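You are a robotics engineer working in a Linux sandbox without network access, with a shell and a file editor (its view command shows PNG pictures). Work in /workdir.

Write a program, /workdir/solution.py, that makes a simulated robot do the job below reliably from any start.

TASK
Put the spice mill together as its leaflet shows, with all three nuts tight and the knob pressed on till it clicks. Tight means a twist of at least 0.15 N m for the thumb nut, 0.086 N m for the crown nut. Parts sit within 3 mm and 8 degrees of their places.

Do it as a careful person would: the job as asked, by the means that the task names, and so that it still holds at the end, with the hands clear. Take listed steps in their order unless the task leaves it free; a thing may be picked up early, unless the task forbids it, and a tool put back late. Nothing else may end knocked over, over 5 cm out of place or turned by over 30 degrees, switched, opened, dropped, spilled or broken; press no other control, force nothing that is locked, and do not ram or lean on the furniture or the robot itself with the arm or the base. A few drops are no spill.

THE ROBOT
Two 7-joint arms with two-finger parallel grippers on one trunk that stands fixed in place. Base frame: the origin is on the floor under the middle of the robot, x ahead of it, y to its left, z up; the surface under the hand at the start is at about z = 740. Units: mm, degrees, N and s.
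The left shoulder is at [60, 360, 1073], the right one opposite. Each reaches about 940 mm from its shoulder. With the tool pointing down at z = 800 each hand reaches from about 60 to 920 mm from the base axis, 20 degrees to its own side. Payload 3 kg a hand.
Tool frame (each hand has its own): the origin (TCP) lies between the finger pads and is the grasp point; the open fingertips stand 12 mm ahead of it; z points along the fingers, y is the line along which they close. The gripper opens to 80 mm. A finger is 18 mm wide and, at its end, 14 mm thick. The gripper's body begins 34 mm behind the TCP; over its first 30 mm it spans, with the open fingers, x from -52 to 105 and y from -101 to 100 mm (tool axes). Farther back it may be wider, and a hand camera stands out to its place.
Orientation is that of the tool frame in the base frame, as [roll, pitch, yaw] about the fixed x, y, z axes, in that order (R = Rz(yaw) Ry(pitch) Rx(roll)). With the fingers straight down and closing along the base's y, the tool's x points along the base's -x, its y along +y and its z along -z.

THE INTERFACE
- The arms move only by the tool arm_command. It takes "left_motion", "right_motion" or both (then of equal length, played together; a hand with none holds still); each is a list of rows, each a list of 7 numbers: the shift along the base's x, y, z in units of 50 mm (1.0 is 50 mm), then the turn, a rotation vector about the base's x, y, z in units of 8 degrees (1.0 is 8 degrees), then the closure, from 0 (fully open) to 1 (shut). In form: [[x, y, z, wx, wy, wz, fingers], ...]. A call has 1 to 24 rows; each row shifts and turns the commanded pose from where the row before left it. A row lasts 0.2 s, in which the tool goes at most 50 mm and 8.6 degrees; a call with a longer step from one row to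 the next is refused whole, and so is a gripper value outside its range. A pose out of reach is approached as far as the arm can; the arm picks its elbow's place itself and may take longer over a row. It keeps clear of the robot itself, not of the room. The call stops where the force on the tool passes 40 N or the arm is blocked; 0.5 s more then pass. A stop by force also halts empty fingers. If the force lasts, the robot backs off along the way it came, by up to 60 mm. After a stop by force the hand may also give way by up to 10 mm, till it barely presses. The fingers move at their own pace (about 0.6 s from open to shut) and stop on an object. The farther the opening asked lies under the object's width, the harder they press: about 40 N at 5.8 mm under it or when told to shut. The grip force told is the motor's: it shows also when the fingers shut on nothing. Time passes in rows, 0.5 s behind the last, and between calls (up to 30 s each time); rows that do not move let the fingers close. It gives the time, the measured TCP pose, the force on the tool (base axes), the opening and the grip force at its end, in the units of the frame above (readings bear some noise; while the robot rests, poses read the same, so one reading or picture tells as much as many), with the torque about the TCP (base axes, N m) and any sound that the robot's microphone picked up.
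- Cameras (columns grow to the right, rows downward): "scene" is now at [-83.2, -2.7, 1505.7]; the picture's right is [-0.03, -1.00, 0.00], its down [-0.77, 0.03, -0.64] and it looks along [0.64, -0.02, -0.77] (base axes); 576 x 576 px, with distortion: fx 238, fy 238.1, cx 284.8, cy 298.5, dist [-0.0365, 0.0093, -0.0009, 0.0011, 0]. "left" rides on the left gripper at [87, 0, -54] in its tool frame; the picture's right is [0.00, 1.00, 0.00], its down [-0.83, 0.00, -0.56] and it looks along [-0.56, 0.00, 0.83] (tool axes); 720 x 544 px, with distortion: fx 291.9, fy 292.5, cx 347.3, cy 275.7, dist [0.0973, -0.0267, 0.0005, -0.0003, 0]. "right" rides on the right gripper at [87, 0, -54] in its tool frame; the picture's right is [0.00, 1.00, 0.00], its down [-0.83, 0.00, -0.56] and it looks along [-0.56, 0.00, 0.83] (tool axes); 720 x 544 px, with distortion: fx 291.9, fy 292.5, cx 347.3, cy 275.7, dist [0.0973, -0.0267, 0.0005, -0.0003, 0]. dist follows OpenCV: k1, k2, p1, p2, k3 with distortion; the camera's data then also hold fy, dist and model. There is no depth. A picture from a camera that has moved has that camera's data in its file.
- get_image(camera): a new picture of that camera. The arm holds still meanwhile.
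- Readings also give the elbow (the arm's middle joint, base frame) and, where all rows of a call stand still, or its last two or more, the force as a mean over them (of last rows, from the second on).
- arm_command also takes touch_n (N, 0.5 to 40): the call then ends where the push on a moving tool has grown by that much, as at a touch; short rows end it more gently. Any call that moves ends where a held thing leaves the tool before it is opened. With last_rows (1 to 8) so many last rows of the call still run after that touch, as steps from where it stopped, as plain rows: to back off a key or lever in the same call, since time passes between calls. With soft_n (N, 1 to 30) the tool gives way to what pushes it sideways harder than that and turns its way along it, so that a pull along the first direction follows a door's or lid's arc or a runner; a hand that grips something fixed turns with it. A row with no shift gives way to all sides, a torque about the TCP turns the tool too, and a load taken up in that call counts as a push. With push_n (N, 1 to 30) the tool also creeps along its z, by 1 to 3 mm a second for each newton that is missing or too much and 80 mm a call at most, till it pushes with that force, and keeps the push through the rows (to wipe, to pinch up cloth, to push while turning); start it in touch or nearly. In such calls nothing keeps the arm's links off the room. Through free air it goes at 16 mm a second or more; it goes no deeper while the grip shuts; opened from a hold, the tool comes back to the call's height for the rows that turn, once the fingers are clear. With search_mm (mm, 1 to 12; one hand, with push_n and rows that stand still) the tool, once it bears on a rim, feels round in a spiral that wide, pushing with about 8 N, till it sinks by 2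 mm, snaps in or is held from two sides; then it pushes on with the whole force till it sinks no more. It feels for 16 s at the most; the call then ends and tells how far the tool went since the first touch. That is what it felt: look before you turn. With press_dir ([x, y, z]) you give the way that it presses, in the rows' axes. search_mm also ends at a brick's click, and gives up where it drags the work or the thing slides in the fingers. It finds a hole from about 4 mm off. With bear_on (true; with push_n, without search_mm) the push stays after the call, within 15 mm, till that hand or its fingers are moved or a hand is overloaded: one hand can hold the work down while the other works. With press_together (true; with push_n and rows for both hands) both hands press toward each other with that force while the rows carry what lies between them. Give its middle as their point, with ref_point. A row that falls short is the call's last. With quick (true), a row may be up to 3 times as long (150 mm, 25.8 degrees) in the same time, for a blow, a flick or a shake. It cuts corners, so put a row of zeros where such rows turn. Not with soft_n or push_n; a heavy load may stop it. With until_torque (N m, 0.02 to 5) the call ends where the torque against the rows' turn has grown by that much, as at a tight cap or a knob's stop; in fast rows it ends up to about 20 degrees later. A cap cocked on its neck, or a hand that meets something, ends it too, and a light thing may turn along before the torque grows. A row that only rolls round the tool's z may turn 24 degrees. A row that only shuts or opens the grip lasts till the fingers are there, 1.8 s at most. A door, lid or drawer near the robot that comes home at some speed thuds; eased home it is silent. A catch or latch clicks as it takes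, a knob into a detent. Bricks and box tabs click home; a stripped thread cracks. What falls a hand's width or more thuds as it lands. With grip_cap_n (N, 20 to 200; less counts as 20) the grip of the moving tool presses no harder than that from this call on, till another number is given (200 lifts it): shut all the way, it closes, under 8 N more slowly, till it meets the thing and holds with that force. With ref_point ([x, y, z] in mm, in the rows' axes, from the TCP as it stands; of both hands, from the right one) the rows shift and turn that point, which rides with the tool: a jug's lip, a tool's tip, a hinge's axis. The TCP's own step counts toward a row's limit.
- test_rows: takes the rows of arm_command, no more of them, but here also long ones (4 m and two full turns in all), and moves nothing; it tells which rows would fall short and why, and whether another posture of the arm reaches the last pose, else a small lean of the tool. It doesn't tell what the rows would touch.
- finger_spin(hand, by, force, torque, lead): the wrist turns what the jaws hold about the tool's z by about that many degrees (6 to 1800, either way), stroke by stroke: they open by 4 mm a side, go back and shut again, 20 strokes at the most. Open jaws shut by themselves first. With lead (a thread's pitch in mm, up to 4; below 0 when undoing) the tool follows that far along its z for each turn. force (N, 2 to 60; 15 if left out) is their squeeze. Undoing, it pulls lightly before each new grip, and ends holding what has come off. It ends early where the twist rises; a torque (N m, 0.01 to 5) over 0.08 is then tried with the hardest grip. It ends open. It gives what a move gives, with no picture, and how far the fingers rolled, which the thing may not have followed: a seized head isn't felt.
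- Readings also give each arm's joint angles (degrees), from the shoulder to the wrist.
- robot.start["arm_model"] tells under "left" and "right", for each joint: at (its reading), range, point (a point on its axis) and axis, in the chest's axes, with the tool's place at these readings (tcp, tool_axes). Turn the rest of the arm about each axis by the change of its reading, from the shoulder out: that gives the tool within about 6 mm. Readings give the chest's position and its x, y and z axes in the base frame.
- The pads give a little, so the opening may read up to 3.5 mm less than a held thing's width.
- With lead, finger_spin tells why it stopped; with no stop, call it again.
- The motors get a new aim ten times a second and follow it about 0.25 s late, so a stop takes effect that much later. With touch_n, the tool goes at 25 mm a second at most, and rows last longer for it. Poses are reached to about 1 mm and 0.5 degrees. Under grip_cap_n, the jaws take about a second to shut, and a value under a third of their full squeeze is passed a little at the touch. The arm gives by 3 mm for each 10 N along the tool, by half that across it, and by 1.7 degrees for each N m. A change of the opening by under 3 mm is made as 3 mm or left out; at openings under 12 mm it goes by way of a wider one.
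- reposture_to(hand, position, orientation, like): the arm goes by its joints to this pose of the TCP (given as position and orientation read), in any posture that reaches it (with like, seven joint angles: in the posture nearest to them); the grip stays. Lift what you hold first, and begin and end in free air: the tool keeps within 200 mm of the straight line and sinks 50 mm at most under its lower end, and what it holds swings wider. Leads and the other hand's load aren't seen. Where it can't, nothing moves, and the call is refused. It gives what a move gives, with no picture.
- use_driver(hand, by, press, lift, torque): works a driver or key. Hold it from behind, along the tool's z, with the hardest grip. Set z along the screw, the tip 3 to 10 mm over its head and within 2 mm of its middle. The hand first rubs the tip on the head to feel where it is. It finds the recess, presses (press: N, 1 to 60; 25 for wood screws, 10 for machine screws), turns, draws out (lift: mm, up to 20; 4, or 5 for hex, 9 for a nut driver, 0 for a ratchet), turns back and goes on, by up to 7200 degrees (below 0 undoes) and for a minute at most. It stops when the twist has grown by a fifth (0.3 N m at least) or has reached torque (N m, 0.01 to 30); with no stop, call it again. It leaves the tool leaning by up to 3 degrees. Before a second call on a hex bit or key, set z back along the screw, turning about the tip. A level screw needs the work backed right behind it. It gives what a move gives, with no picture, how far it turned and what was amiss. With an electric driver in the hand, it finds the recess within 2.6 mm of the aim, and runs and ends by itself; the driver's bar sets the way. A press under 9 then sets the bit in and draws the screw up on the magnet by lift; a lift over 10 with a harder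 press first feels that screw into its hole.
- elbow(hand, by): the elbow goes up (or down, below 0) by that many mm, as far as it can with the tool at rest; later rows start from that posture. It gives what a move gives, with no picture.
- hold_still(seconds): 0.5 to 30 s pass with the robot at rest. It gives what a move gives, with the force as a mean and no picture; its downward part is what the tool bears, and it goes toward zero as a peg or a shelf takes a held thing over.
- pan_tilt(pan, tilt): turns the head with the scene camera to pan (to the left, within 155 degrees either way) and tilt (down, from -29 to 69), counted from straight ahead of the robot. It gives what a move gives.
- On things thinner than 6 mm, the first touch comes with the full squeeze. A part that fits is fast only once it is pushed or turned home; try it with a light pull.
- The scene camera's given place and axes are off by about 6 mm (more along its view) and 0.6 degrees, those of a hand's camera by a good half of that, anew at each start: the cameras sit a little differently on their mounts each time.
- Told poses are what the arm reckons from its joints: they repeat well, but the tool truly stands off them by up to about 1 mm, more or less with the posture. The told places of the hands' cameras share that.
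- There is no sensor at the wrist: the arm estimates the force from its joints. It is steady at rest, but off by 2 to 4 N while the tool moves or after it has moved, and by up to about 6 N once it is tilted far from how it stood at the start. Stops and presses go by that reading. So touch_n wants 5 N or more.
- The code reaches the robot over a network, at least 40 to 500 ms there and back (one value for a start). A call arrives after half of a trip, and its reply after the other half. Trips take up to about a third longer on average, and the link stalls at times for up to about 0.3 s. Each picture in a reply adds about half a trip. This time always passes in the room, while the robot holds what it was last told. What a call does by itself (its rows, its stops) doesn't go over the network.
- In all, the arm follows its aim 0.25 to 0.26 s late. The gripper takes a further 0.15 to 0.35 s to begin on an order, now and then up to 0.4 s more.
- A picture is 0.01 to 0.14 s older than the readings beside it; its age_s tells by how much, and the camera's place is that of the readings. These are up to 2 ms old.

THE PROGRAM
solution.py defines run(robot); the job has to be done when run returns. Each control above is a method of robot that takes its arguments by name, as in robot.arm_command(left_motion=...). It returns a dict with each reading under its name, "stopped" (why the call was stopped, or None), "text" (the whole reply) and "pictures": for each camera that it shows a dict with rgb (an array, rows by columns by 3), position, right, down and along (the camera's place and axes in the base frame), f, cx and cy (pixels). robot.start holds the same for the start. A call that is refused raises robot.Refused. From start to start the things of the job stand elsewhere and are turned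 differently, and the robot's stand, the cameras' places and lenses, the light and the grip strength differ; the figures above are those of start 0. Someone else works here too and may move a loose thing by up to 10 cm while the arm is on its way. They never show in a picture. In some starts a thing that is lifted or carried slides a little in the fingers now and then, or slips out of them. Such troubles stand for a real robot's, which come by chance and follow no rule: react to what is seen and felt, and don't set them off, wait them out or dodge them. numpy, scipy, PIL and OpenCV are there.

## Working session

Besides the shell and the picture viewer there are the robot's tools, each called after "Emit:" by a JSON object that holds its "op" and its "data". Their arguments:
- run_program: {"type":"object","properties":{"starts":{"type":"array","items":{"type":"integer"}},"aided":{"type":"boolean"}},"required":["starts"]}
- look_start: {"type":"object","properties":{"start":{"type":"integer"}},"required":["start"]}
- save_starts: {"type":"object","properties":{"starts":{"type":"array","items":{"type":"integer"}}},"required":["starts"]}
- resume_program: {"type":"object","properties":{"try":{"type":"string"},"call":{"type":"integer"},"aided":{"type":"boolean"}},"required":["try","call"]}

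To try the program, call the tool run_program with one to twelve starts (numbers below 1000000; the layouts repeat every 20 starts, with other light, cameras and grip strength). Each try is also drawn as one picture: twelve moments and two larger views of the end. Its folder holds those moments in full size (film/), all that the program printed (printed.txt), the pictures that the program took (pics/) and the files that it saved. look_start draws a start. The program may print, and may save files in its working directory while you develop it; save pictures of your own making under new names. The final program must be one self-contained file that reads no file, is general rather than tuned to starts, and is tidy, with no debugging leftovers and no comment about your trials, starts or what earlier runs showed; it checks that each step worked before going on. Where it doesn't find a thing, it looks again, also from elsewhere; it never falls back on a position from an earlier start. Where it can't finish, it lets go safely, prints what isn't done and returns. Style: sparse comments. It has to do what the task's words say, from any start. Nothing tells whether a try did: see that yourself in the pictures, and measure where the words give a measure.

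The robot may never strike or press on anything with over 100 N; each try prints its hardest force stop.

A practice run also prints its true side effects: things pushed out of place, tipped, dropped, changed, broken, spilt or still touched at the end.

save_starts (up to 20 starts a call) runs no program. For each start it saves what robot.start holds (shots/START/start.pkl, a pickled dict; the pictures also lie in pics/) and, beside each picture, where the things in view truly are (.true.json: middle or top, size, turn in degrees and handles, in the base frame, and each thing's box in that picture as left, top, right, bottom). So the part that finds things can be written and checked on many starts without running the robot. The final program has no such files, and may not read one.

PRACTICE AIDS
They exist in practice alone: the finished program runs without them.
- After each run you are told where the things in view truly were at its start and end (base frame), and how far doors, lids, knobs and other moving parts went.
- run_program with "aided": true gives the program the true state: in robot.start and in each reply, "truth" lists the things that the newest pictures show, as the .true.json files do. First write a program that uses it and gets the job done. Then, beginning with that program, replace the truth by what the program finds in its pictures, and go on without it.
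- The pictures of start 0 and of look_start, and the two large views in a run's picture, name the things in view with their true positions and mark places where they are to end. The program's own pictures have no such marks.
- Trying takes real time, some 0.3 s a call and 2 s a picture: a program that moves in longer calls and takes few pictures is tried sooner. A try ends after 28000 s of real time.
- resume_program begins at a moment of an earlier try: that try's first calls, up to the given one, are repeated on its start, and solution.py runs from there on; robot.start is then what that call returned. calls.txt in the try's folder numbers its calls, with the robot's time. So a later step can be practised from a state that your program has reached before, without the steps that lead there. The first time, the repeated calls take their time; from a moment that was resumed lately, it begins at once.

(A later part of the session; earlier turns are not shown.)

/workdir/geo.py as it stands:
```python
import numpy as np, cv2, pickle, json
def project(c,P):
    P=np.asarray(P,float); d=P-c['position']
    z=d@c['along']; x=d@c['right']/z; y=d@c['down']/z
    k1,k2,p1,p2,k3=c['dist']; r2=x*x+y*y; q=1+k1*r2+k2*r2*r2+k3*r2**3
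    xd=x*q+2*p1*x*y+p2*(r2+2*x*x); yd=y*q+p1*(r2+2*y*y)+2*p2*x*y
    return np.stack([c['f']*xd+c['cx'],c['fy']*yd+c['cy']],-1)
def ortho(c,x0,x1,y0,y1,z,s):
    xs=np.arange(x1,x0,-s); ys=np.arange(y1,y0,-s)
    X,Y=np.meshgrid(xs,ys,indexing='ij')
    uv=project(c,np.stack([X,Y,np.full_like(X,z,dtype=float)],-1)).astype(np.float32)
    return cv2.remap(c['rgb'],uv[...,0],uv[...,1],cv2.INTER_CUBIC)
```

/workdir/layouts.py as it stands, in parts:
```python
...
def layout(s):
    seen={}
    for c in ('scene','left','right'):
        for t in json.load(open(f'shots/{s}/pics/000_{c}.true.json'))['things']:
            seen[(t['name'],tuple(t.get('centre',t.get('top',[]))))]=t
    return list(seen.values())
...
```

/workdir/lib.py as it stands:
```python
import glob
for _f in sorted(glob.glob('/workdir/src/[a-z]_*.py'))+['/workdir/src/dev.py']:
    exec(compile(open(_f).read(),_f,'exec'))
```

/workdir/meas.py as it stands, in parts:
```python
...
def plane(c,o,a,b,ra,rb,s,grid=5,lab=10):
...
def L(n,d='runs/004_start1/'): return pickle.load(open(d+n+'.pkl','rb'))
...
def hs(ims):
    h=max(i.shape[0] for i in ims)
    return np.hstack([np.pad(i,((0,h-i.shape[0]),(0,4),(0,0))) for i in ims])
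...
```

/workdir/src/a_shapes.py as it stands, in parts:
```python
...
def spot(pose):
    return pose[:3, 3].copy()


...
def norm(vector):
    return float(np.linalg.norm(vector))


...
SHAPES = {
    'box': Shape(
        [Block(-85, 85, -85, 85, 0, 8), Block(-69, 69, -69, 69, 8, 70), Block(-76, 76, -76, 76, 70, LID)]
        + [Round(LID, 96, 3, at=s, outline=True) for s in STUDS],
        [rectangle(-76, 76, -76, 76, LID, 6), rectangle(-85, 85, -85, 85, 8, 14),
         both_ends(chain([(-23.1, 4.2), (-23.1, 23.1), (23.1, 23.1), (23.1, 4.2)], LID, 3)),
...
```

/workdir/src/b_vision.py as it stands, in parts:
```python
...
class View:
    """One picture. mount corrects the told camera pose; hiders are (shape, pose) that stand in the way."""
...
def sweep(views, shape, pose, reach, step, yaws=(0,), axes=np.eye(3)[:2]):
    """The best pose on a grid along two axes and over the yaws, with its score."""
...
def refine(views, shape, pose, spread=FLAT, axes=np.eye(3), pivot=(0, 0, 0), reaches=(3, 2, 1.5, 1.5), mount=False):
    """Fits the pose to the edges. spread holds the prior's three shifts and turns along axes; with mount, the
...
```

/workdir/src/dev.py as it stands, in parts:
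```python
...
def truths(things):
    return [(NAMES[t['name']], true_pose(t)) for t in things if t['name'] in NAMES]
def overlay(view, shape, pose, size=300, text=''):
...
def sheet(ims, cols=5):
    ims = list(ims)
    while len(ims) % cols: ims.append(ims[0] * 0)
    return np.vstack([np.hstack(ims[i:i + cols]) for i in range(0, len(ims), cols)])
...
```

Emit:
{"op": "resume_program", "data": {"try": "010_start1", "call": 102}}

```text
start 1: the program ran to its end; ended at 225 s after 70 calls; force stops 2, the hardest at 116 N; side effects: none; picture: runs/011_start1/film.png
truly, at the start (base frame, mm): spice mill box middle [659.0, 31.0, 788.0], turned -90.0 degrees; mill drawer middle [722.0, -292.0, 760.0], turned 179.0 degrees; mill spindle middle [516.0, 177.0, 798.0], turned -80.0 degrees; cone burr middle [418.0, 260.0, 750.0], turned -86.0 degrees; ring burr middle [688.0, 185.0, 748.0], turned -155.0 degrees; brass spacer middle [472.0, -27.0, 750.0], turned -97.0 degrees; mill hopper middle [698.0, 337.0, 761.0], turned -98.0 degrees; nylon washer middle [744.0, -98.0, 742.0], turned 147.0 degrees; copper collar middle [427.0, -102.0, 744.0], turned -162.0 degrees; mill crank middle [559.0, -123.0, 750.0], turned -176.0 degrees; thumb nut middle [538.0, -68.0, 747.0], turned 145.0 degrees; thumb nut middle [686.0, -113.0, 747.0], turned 161.0 degrees; crown nut middle [643.0, -163.0, 749.0], turned 8.0 degrees; crank knob middle [623.0, -283.0, 753.0], turned 119.0 degrees; spindle block middle [516.0, 177.0, 751.0], turned -80.0 degrees; spice mill leaflet middle [909.0, 40.0, 873.0], turned -90.0 degrees
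truly, at the end (base frame, mm): spice mill box middle [661.0, 28.0, 788.0], turned -92.0 degrees; mill drawer middle [627.0, 30.0, 770.0], turned -92.0 degrees; mill spindle middle [661.0, 28.0, 840.0], turned -83.0 degrees; cone burr middle [661.0, 28.0, 817.0], turned -86.0 degrees; ring burr middle [688.0, 185.0, 748.0], turned -155.0 degrees; brass spacer middle [472.0, -27.0, 750.0], turned -97.0 degrees; mill hopper middle [698.0, 337.0, 761.0], turned -98.0 degrees; nylon washer middle [744.0, -98.0, 742.0], turned 147.0 degrees; copper collar middle [427.0, -102.0, 744.0], turned -162.0 degrees; mill crank middle [559.0, -123.0, 750.0], turned -176.0 degrees; thumb nut middle [538.0, -68.0, 747.0], turned 145.0 degrees; thumb nut middle [686.0, -113.0, 747.0], turned 161.0 degrees; crown nut middle [643.0, -163.0, 749.0], turned 8.0 degrees; crank knob middle [623.0, -283.0, 753.0], turned 119.0 degrees; spice mill leaflet middle [909.0, 40.0, 873.0], turned -90.0 degrees; spindle block middle [516.0, 177.0, 751.0], turned -80.0 degrees
.1  0. ] F=[-0.8 -1.2  0.7] T=[ 0.23 -0.08  0.12] w=29.2 gf=29.8 stop=None []
   offset [ 0.01  0.04 -0.52]
  lifted t=160.9 left p=[417.4 260.6  74.1] err=[-0.25  0.03  0.17] rot=[-0.   0.2  0. ] F=[-0.9 -1.2 -1.6] T=[ 0.14 -0.07  0.13] w=29.2 gf=29.9 stop=None []
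  inhand cone  [ 1.33  0.41 -1.02] [ 0.16  0.56 -0.02] 0.73
lookspindle box [657.59 31.52 -0.18 yaw -89.84 tilt 0.00] 0.8 tip [ -0.2   -0.25 148.  ] 0.88
  above t=168.9 left p=[658.6  30.8 168.7] err=[-0.02 -0.02  0.41] rot=[-0.26  0.06 -0.28] F=[ 0.   0.6 -0.2] T=[-0.14 -0.03  0.09] w=29.2 gf=29.6 stop=None []
  on tip t=175.5 left p=[658.7  30.9 155.7] err=[0.47 0.39 1.08] rot=[-0.18  0.04 -0.06] F=[-1.7 -0.6 -1. ] T=[ 0.   -0.17  0.04] w=29.2 gf=29.7 stop=None []
  down t=177.6 left p=[658.5  30.6 119.6] err=[-0.12 -0.22  0.31] rot=[-0.46 -0.24 -0.28] F=[-1.9 -0.1 -0.5] T=[-0.05 -0.14  0.07] w=29.2 gf=30.0 stop=None []
   bottom at 107.12260235503686
  released t=179.9 left p=[658.5  30.6 120.3] err=[-0.12 -0.22  1.01] rot=[ 0.04 -0.14 -0.28] F=[-1.3 -0.3 -0.6] T=[-0.07 -0.13  0.05] w=45.2 gf=0.0 stop=None []
CHECKPOINT c4 181.4
look ring [686.59 185.42 0.56 yaw -155.08 tilt 0.00] was [688.00 185.00 0.00 yaw -155.00 tilt 0.00] 0.73 0.99
  down t=202.2 left p=[687.5 186.8  41.5] err=[ 2.66  6.15 12.3 ] rot=[-3.91 -2.17 -0.3 ] F=[-10.4  17.1  24. ] T=[-2.78 -1.13 -0.52] w=65.3 gf=0.0 stop=None ['stops so far: 2, the hardest at 116 N']
  shut t=204.9 left p=[687.5 186.8  41.4] err=[ 2.66  6.15 12.2 ] rot=[-3.78 -2.45 -0.21] F=[-8.1 16.2 22.9] T=[-2.68 -1.09 -0.4 ] w=0.0 gf=22.2 stop=None ['stops so far: 2, the hardest at 116 N']
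   offset [ 1.61  0.2  20.84]
  lifted t=206.3 left p=[684.8 181.5  89.9] err=[-0.04  0.85  0.7 ] rot=[0.68 0.07 0.29] F=[-1.2 -0.6 -0.3] T=[ 0.05 -0.06 -0.02] w=0.0 gf=22.5 stop=None ['stops so far: 2, the hardest at 116 N']
  inhand ring  [ 1.71  0.15 -0.07] [-0.    0.28  2.35] 0.13
lookspindle box [658.12 30.53 0.36 yaw -89.43 tilt 0.00] 0.33 tip [  0.32  -0.81 148.  ] 0.41
  inhand ring  [-1.04 -0.09 -0.86] [ 0.01  0.81 -0.91] 0.14
  ring low t=220.5 left p=[659.7  29.5 164.2] err=[ 1.59 -1.29 12.2 ] rot=[-0.5  -0.62  0.3 ] F=[-1.1  0.4 22.1] T=[ 0.07 -0.07 -0.05] w=0.0 gf=22.2 stop=None ['stops so far: 2, the hardest at 116 N']
CHECKPOINT c5 220.5
  released t=223.8 left p=[660.1  29.6 164. ] err=[ 1.99 -1.19 12.  ] rot=[-0.5  -0.62  0.3 ] F=[-1.2 -0.9 -0.2] T=[ 0.09 -0.19  0.05] w=55.4 gf=0.0 stop=None ['stops so far: 2, the hardest at 116 N']
CHECKPOINT c6 225.1
```

```bash
cd /workdir; head -14 runs/011_start1/printed.txt; tail -2 runs/011_start1/calls.txt
```

```text
look cone [417.67 260.14 0.32 yaw -86.12 tilt 0.00] was [418.00 260.00 0.00 yaw -86.00 tilt 0.00] 0.5 0.94
  down t=156.8 left p=[417.7 260.   13.7] err=[ 0.05 -0.57 -0.23] rot=[-0.1  0.1  0. ] F=[-0.9 -1.4  0.7] T=[ 0.24 -0.08  0.12] w=50.0 gf=0.1 stop=None []
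  shut t=159.4 left p=[417.7 260.1  13.8] err=[ 0.05 -0.47 -0.13] rot=[-0.   0.1  0. ] F=[-0.8 -1.2  0.7] T=[ 0.23 -0.08  0.12] w=29.2 gf=29.8 stop=None []
   offset [ 0.01  0.04 -0.52]
  lifted t=160.9 left p=[417.4 260.6  74.1] err=[-0.25  0.03  0.17] rot=[-0.   0.2  0. ] F=[-0.9 -1.2 -1.6] T=[ 0.14 -0.07  0.13] w=29.2 gf=29.9 stop=None []
  inhand cone  [ 1.33  0.41 -1.02] [ 0.16  0.56 -0.02] 0.73
lookspindle box [657.59 31.52 -0.18 yaw -89.84 tilt 0.00] 0.8 tip [ -0.2   -0.25 148.  ] 0.88
  above t=168.9 left p=[658.6  30.8 168.7] err=[-0.02 -0.02  0.41] rot=[-0.26  0.06 -0.28] F=[ 0.   0.6 -0.2] T=[-0.14 -0.03  0.09] w=29.2 gf=29.6 stop=None []
  on tip t=175.5 left p=[658.7  30.9 155.7] err=[0.47 0.39 1.08] rot=[-0.18  0.04 -0.06] F=[-1.7 -0.6 -1. ] T=[ 0.   -0.17  0.04] w=29.2 gf=29.7 stop=None []
  down t=177.6 left p=[658.5  30.6 119.6] err=[-0.12 -0.22  0.31] rot=[-0.46 -0.24 -0.28] F=[-1.9 -0.1 -0.5] T=[-0.05 -0.14  0.07] w=29.2 gf=30.0 stop=None []
   bottom at 107.12260235503686
  released t=179.9 left p=[658.5  30.6 120.3] err=[-0.12 -0.22  1.01] rot=[ 0.04 -0.14 -0.28] F=[-1.3 -0.3 -0.6] T=[-0.07 -0.13  0.05] w=45.2 gf=0.0 stop=None []
CHECKPOINT c4 181.4
look ring [686.59 185.42 0.56 yaw -155.08 tilt 0.00] was [688.00 185.00 0.00 yaw -155.00 tilt 0.00] 0.73 0.99
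171 223.9 s get_image
172 225.1 s arm_command
```

View /workdir/runs/011_start1/sheet.png

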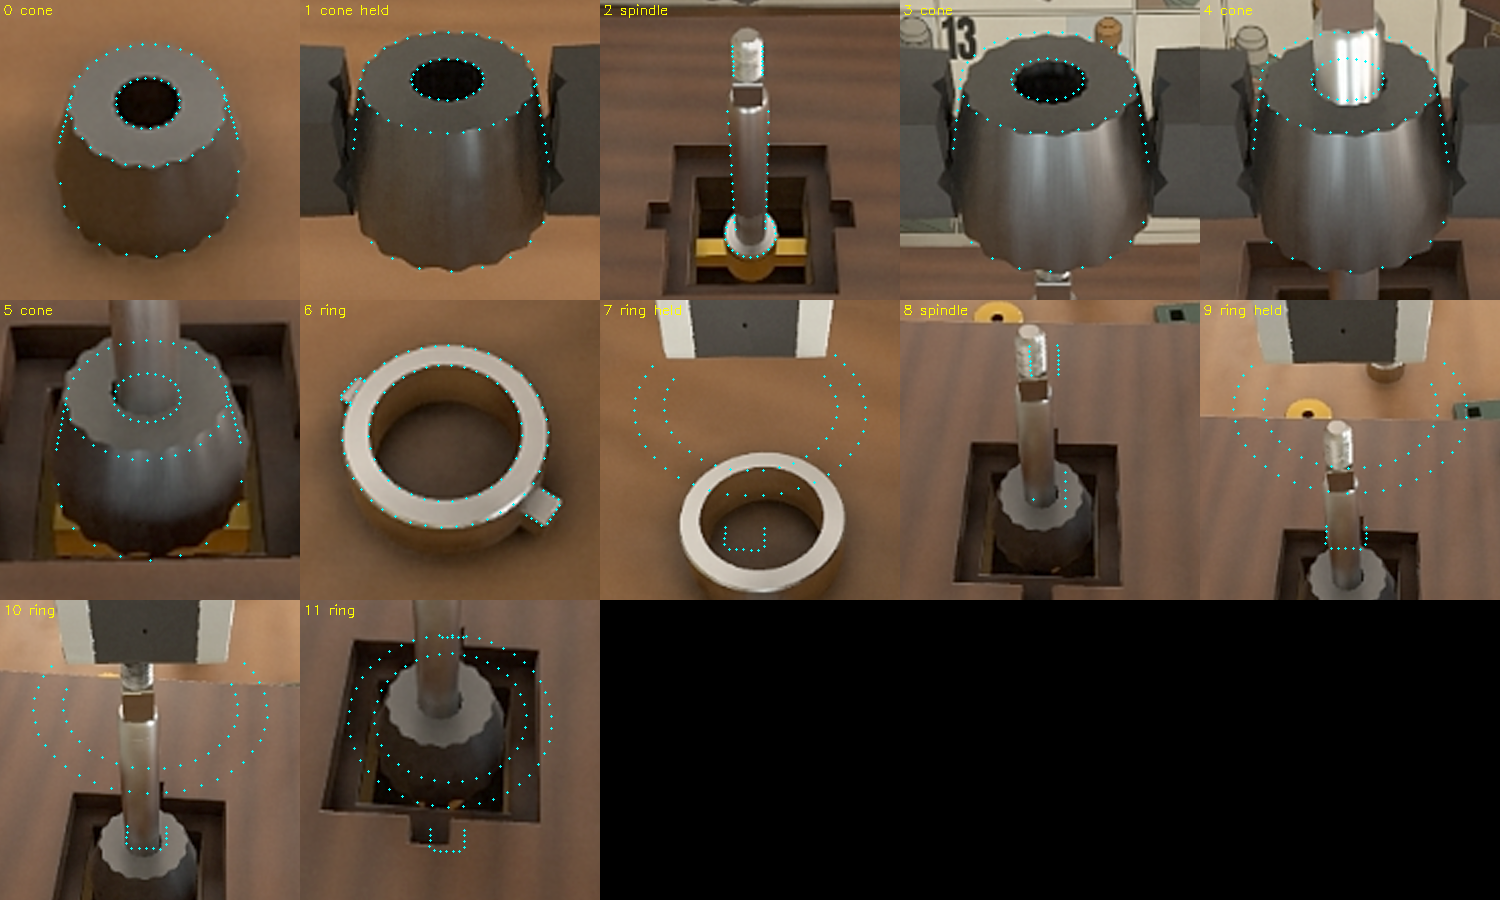

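```bash
cd /workdir
python3 - <<'E'
import pickle
s=pickle.load(open('/workdir/shots/1/start.pkl','rb'))
print(s.keys()); print(s['arm_model']['left'])
E
grep -n "18[01]\.[0-9] s" runs/011_start1/calls.txt; ls runs/004_start1/*.pkl | head -3; sed -n 1,40p meas.py
```

```text
dict_keys(['stopped', 'text', 'time_s', 'left_position', 'left_orientation', 'left_contact_force', 'left_ft_torque', 'left_grip_width', 'left_grip_force', 'left_joint angles', 'left_elbow', 'right_position', 'right_orientation', 'right_contact_force', 'right_ft_torque', 'right_grip_width', 'right_grip_force', 'right_joint angles', 'right_elbow', 'chest position', 'chest axes', 'head pan, tilt', 'pictures', 'arm_model'])
{'at': [8.24, -12.96, 6.4, 135.12, 1.71, 57.85, 13.71], 'range': [[-164.0, 164.0], [-99.0, 99.0], [-164.0, 164.0], [6.0, 174.0], [-164.0, 164.0], [-33.0, 179.0], [-209.0, 119.0]], 'point': [[60.0, 360.0, 0.0], [60.0, 360.0, 0.0], [-10.1, 370.2, 307.9], [67.6, 349.6, 326.3], [425.5, 260.6, 191.3], [425.5, 260.6, 191.3], [510.9, 240.0, 84.2]], 'axis': [[0.0, 0.0, -1.0], [0.1434, 0.9897, 0.0], [0.222, -0.0322, -0.9745], [0.25, 0.9679, 0.025], [-0.8223, 0.1986, 0.5332], [0.2346, 0.9721, -0.0002], [0.0013, -0.0001, 1.0]], 'slides': [False, False, False, False, False, False, False], 'tcp': [510.8, 240.0, -15.8], 'tool_axes': [[-1.0, -0.0024, 0.0013], [-0.0024, 1.0, 0.0001], [-0.0013, 0.0001, -1.0]]}
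135:135 180.2 s get_image
136:136 181.4 s arm_command
runs/004_start1/box0.pkl
runs/004_start1/box1.pkl
runs/004_start1/box2.pkl
from geo import *
def plane(c,o,a,b,ra,rb,s,grid=5,lab=10):
    o,a,b=[np.array(v,float) for v in (o,a,b)]
    A=np.arange(ra[0],ra[1],s); Bv=np.arange(rb[1],rb[0],-s)
    P=o+A[None,:,None]*a+Bv[:,None,None]*b
    uv=project(c,P).astype(np.float32)
    im=cv2.remap(c['rgb'],uv[...,0],uv[...,1],cv2.INTER_CUBIC)[...,::-1].copy()
    im=np.clip((im/255.)**.7*255,0,255).astype(np.uint8)
    ov=im.copy()
    for v in np.arange(np.ceil(ra[0]/grid)*grid,ra[1],grid):
        x=int(round((v-ra[0])/s)); cv2.line(ov,(x,0),(x,im.shape[0]),(255,255,0),1)
    for v in np.arange(np.ceil(rb[0]/grid)*grid,rb[1],grid):
        y=int(round((rb[1]-v)/s)); cv2.line(ov,(0,y),(im.shape[1],y),(255,255,0),1)
    im=cv2.addWeighted(im,.75,ov,.25,0)
    for v in np.arange(np.ceil(ra[0]/lab)*lab,ra[1],lab):
        cv2.putText(im,str(int(v)),(int(round((v-ra[0])/s))-8,12),0,.4,(255,255,255),1)
    for v in np.arange(np.ceil(rb[0]/lab)*lab,rb[1],lab):
        cv2.putText(im,str(int(v)),(0,int(round((rb[1]-v)/s))+4),0,.4,(255,255,255),1)
    return im
def L(n,d='runs/004_start1/'): return pickle.load(open(d+n+'.pkl','rb'))
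def side(c,o,ra,rb,s,**k):
    d=np.array(o,float)-c['position']; d[2]=0; d/=np.linalg.norm(d)
    return plane(c,o,[d[1],-d[0],0],[0,0,1],ra,rb,s,**k)
def hs(ims):
    h=max(i.shape[0] for i in ims)
    return np.hstack([np.pad(i,((0,h-i.shape[0]),(0,4),(0,0))) for i in ims])
def vs(ims):
    w=max(i.shape[1] for i in ims)
    return np.vstack([np.pad(i,((0,4),(0,w-i.shape[1]),(0,0))) for i in ims])
```

```bash
cd /workdir && cat > /tmp/k.py <<'E'
from lib import *
import pickle
ims=[]
for n,name,pose in [('knob0','knob',None),('knob1','knob',None),('knob2','knob',None),('crown0','crown nut',None),('crown1','crown nut',None),('draw0','drawer',None),('draw1','drawer',None),('draw2','drawer',None),('draw3','drawer',None),('hop1','hopper',None)]:
    p=pickle.load(open(f'runs/004_start1/{n}.pkl','rb'))
    if 'rgb' not in p: p=p['pic'] if 'pic' in p else list(p.values())[0]
    from layouts import layout
    T=dict(truths(layout(1)))
    v=View(p); q,sc=sweep([v],SHAPES[name],T[name],10,1.); q,s=refine([v],SHAPES[name],q)
    ims.append(overlay(v,SHAPES[name],q,360,f'{n} {sc:.2f} {s:.2f}'))
cv2.imwrite('pics/a.png',sheet(ims,5))
E
PYTHONPATH=. python3 /tmp/k.py
```

```text
Traceback (most recent call last):
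  File "/tmp/k.py", line 1, in <module>
    from lib import *
  File "/workdir/lib.py", line 3, in <module>
    exec(compile(open(_f).read(),_f,'exec'))
    ~~~~^^^^^^^^^^^^^^^^^^^^^^^^^^^^^^^^^^^^
  File "/workdir/src/a_shapes.py", line 4, in <module>
    import cv2
ModuleNotFoundError: No module named 'cv2'
```

View /workdir/pics/a.png

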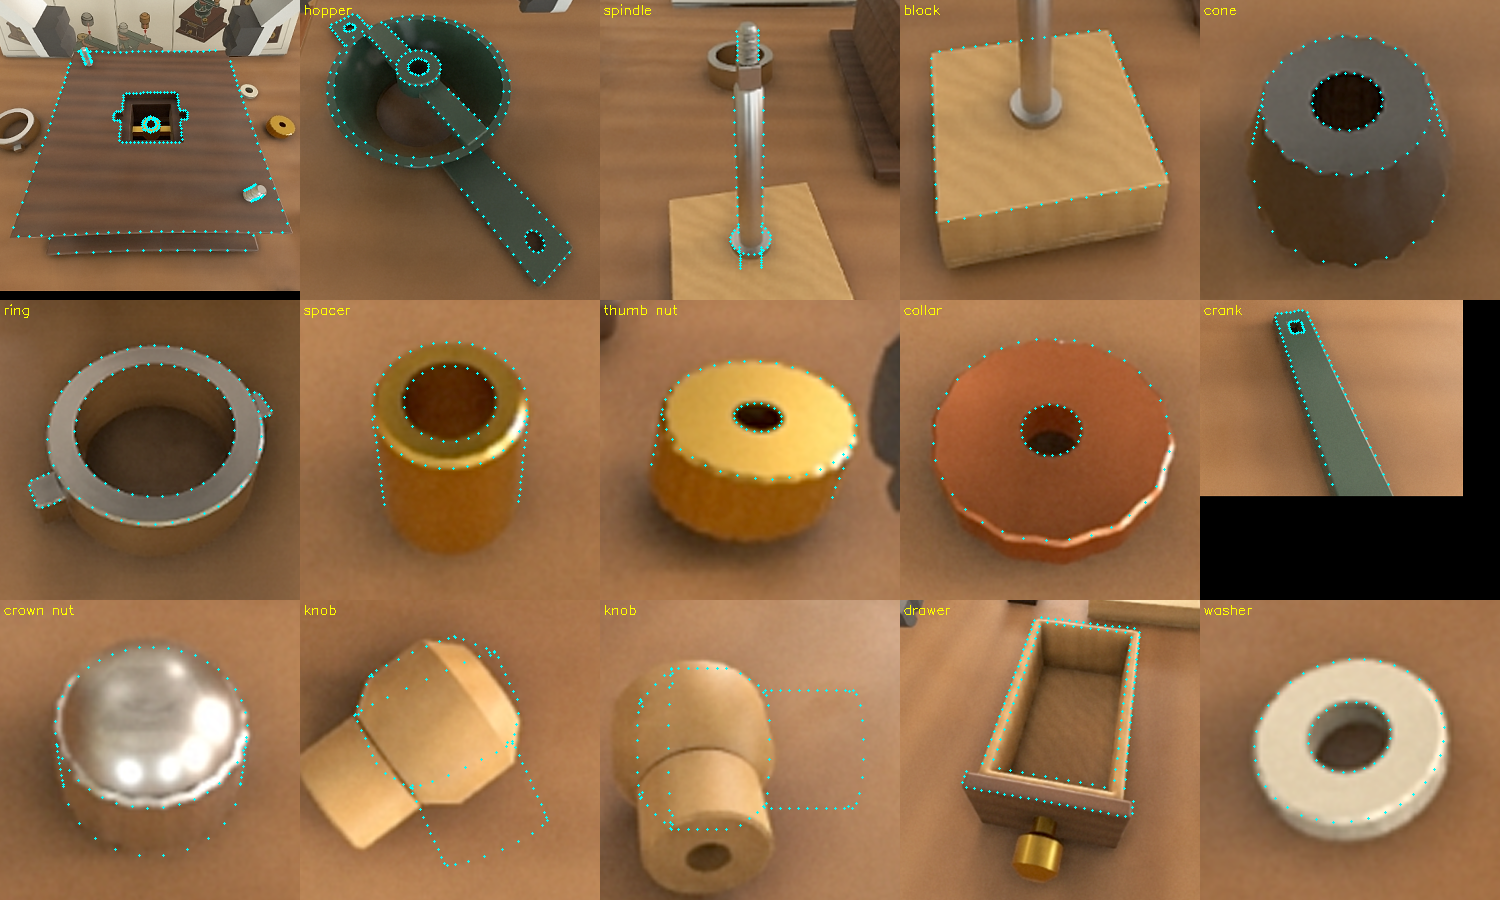

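```bash
cd /workdir && cp /tmp/k.py k.py && cat >> k.py <<'E'
import meas
T=dict(truths(layout(1))); q=T['knob']; ims=[]
for n in ('knob0','knob1','knob2'):
    c=meas.L(n); ax=q[:3,2]; d=spot(q)+17*ax-np.array(c['position']); u=np.cross(ax,d); u/=norm(u)
    print(n,np.degrees(np.arccos(ax@d/norm(d))))
    ims.append(meas.plane(c,spot(q),ax,u,(-8,44),(-20,20),.1,grid=2,lab=4))
cv2.imwrite('pics/b.png',meas.hs(ims))
E
python3 k.py
```

```text
knob0 89.43340112839157
knob1 73.80017063595145
knob2 44.853181489554046
```

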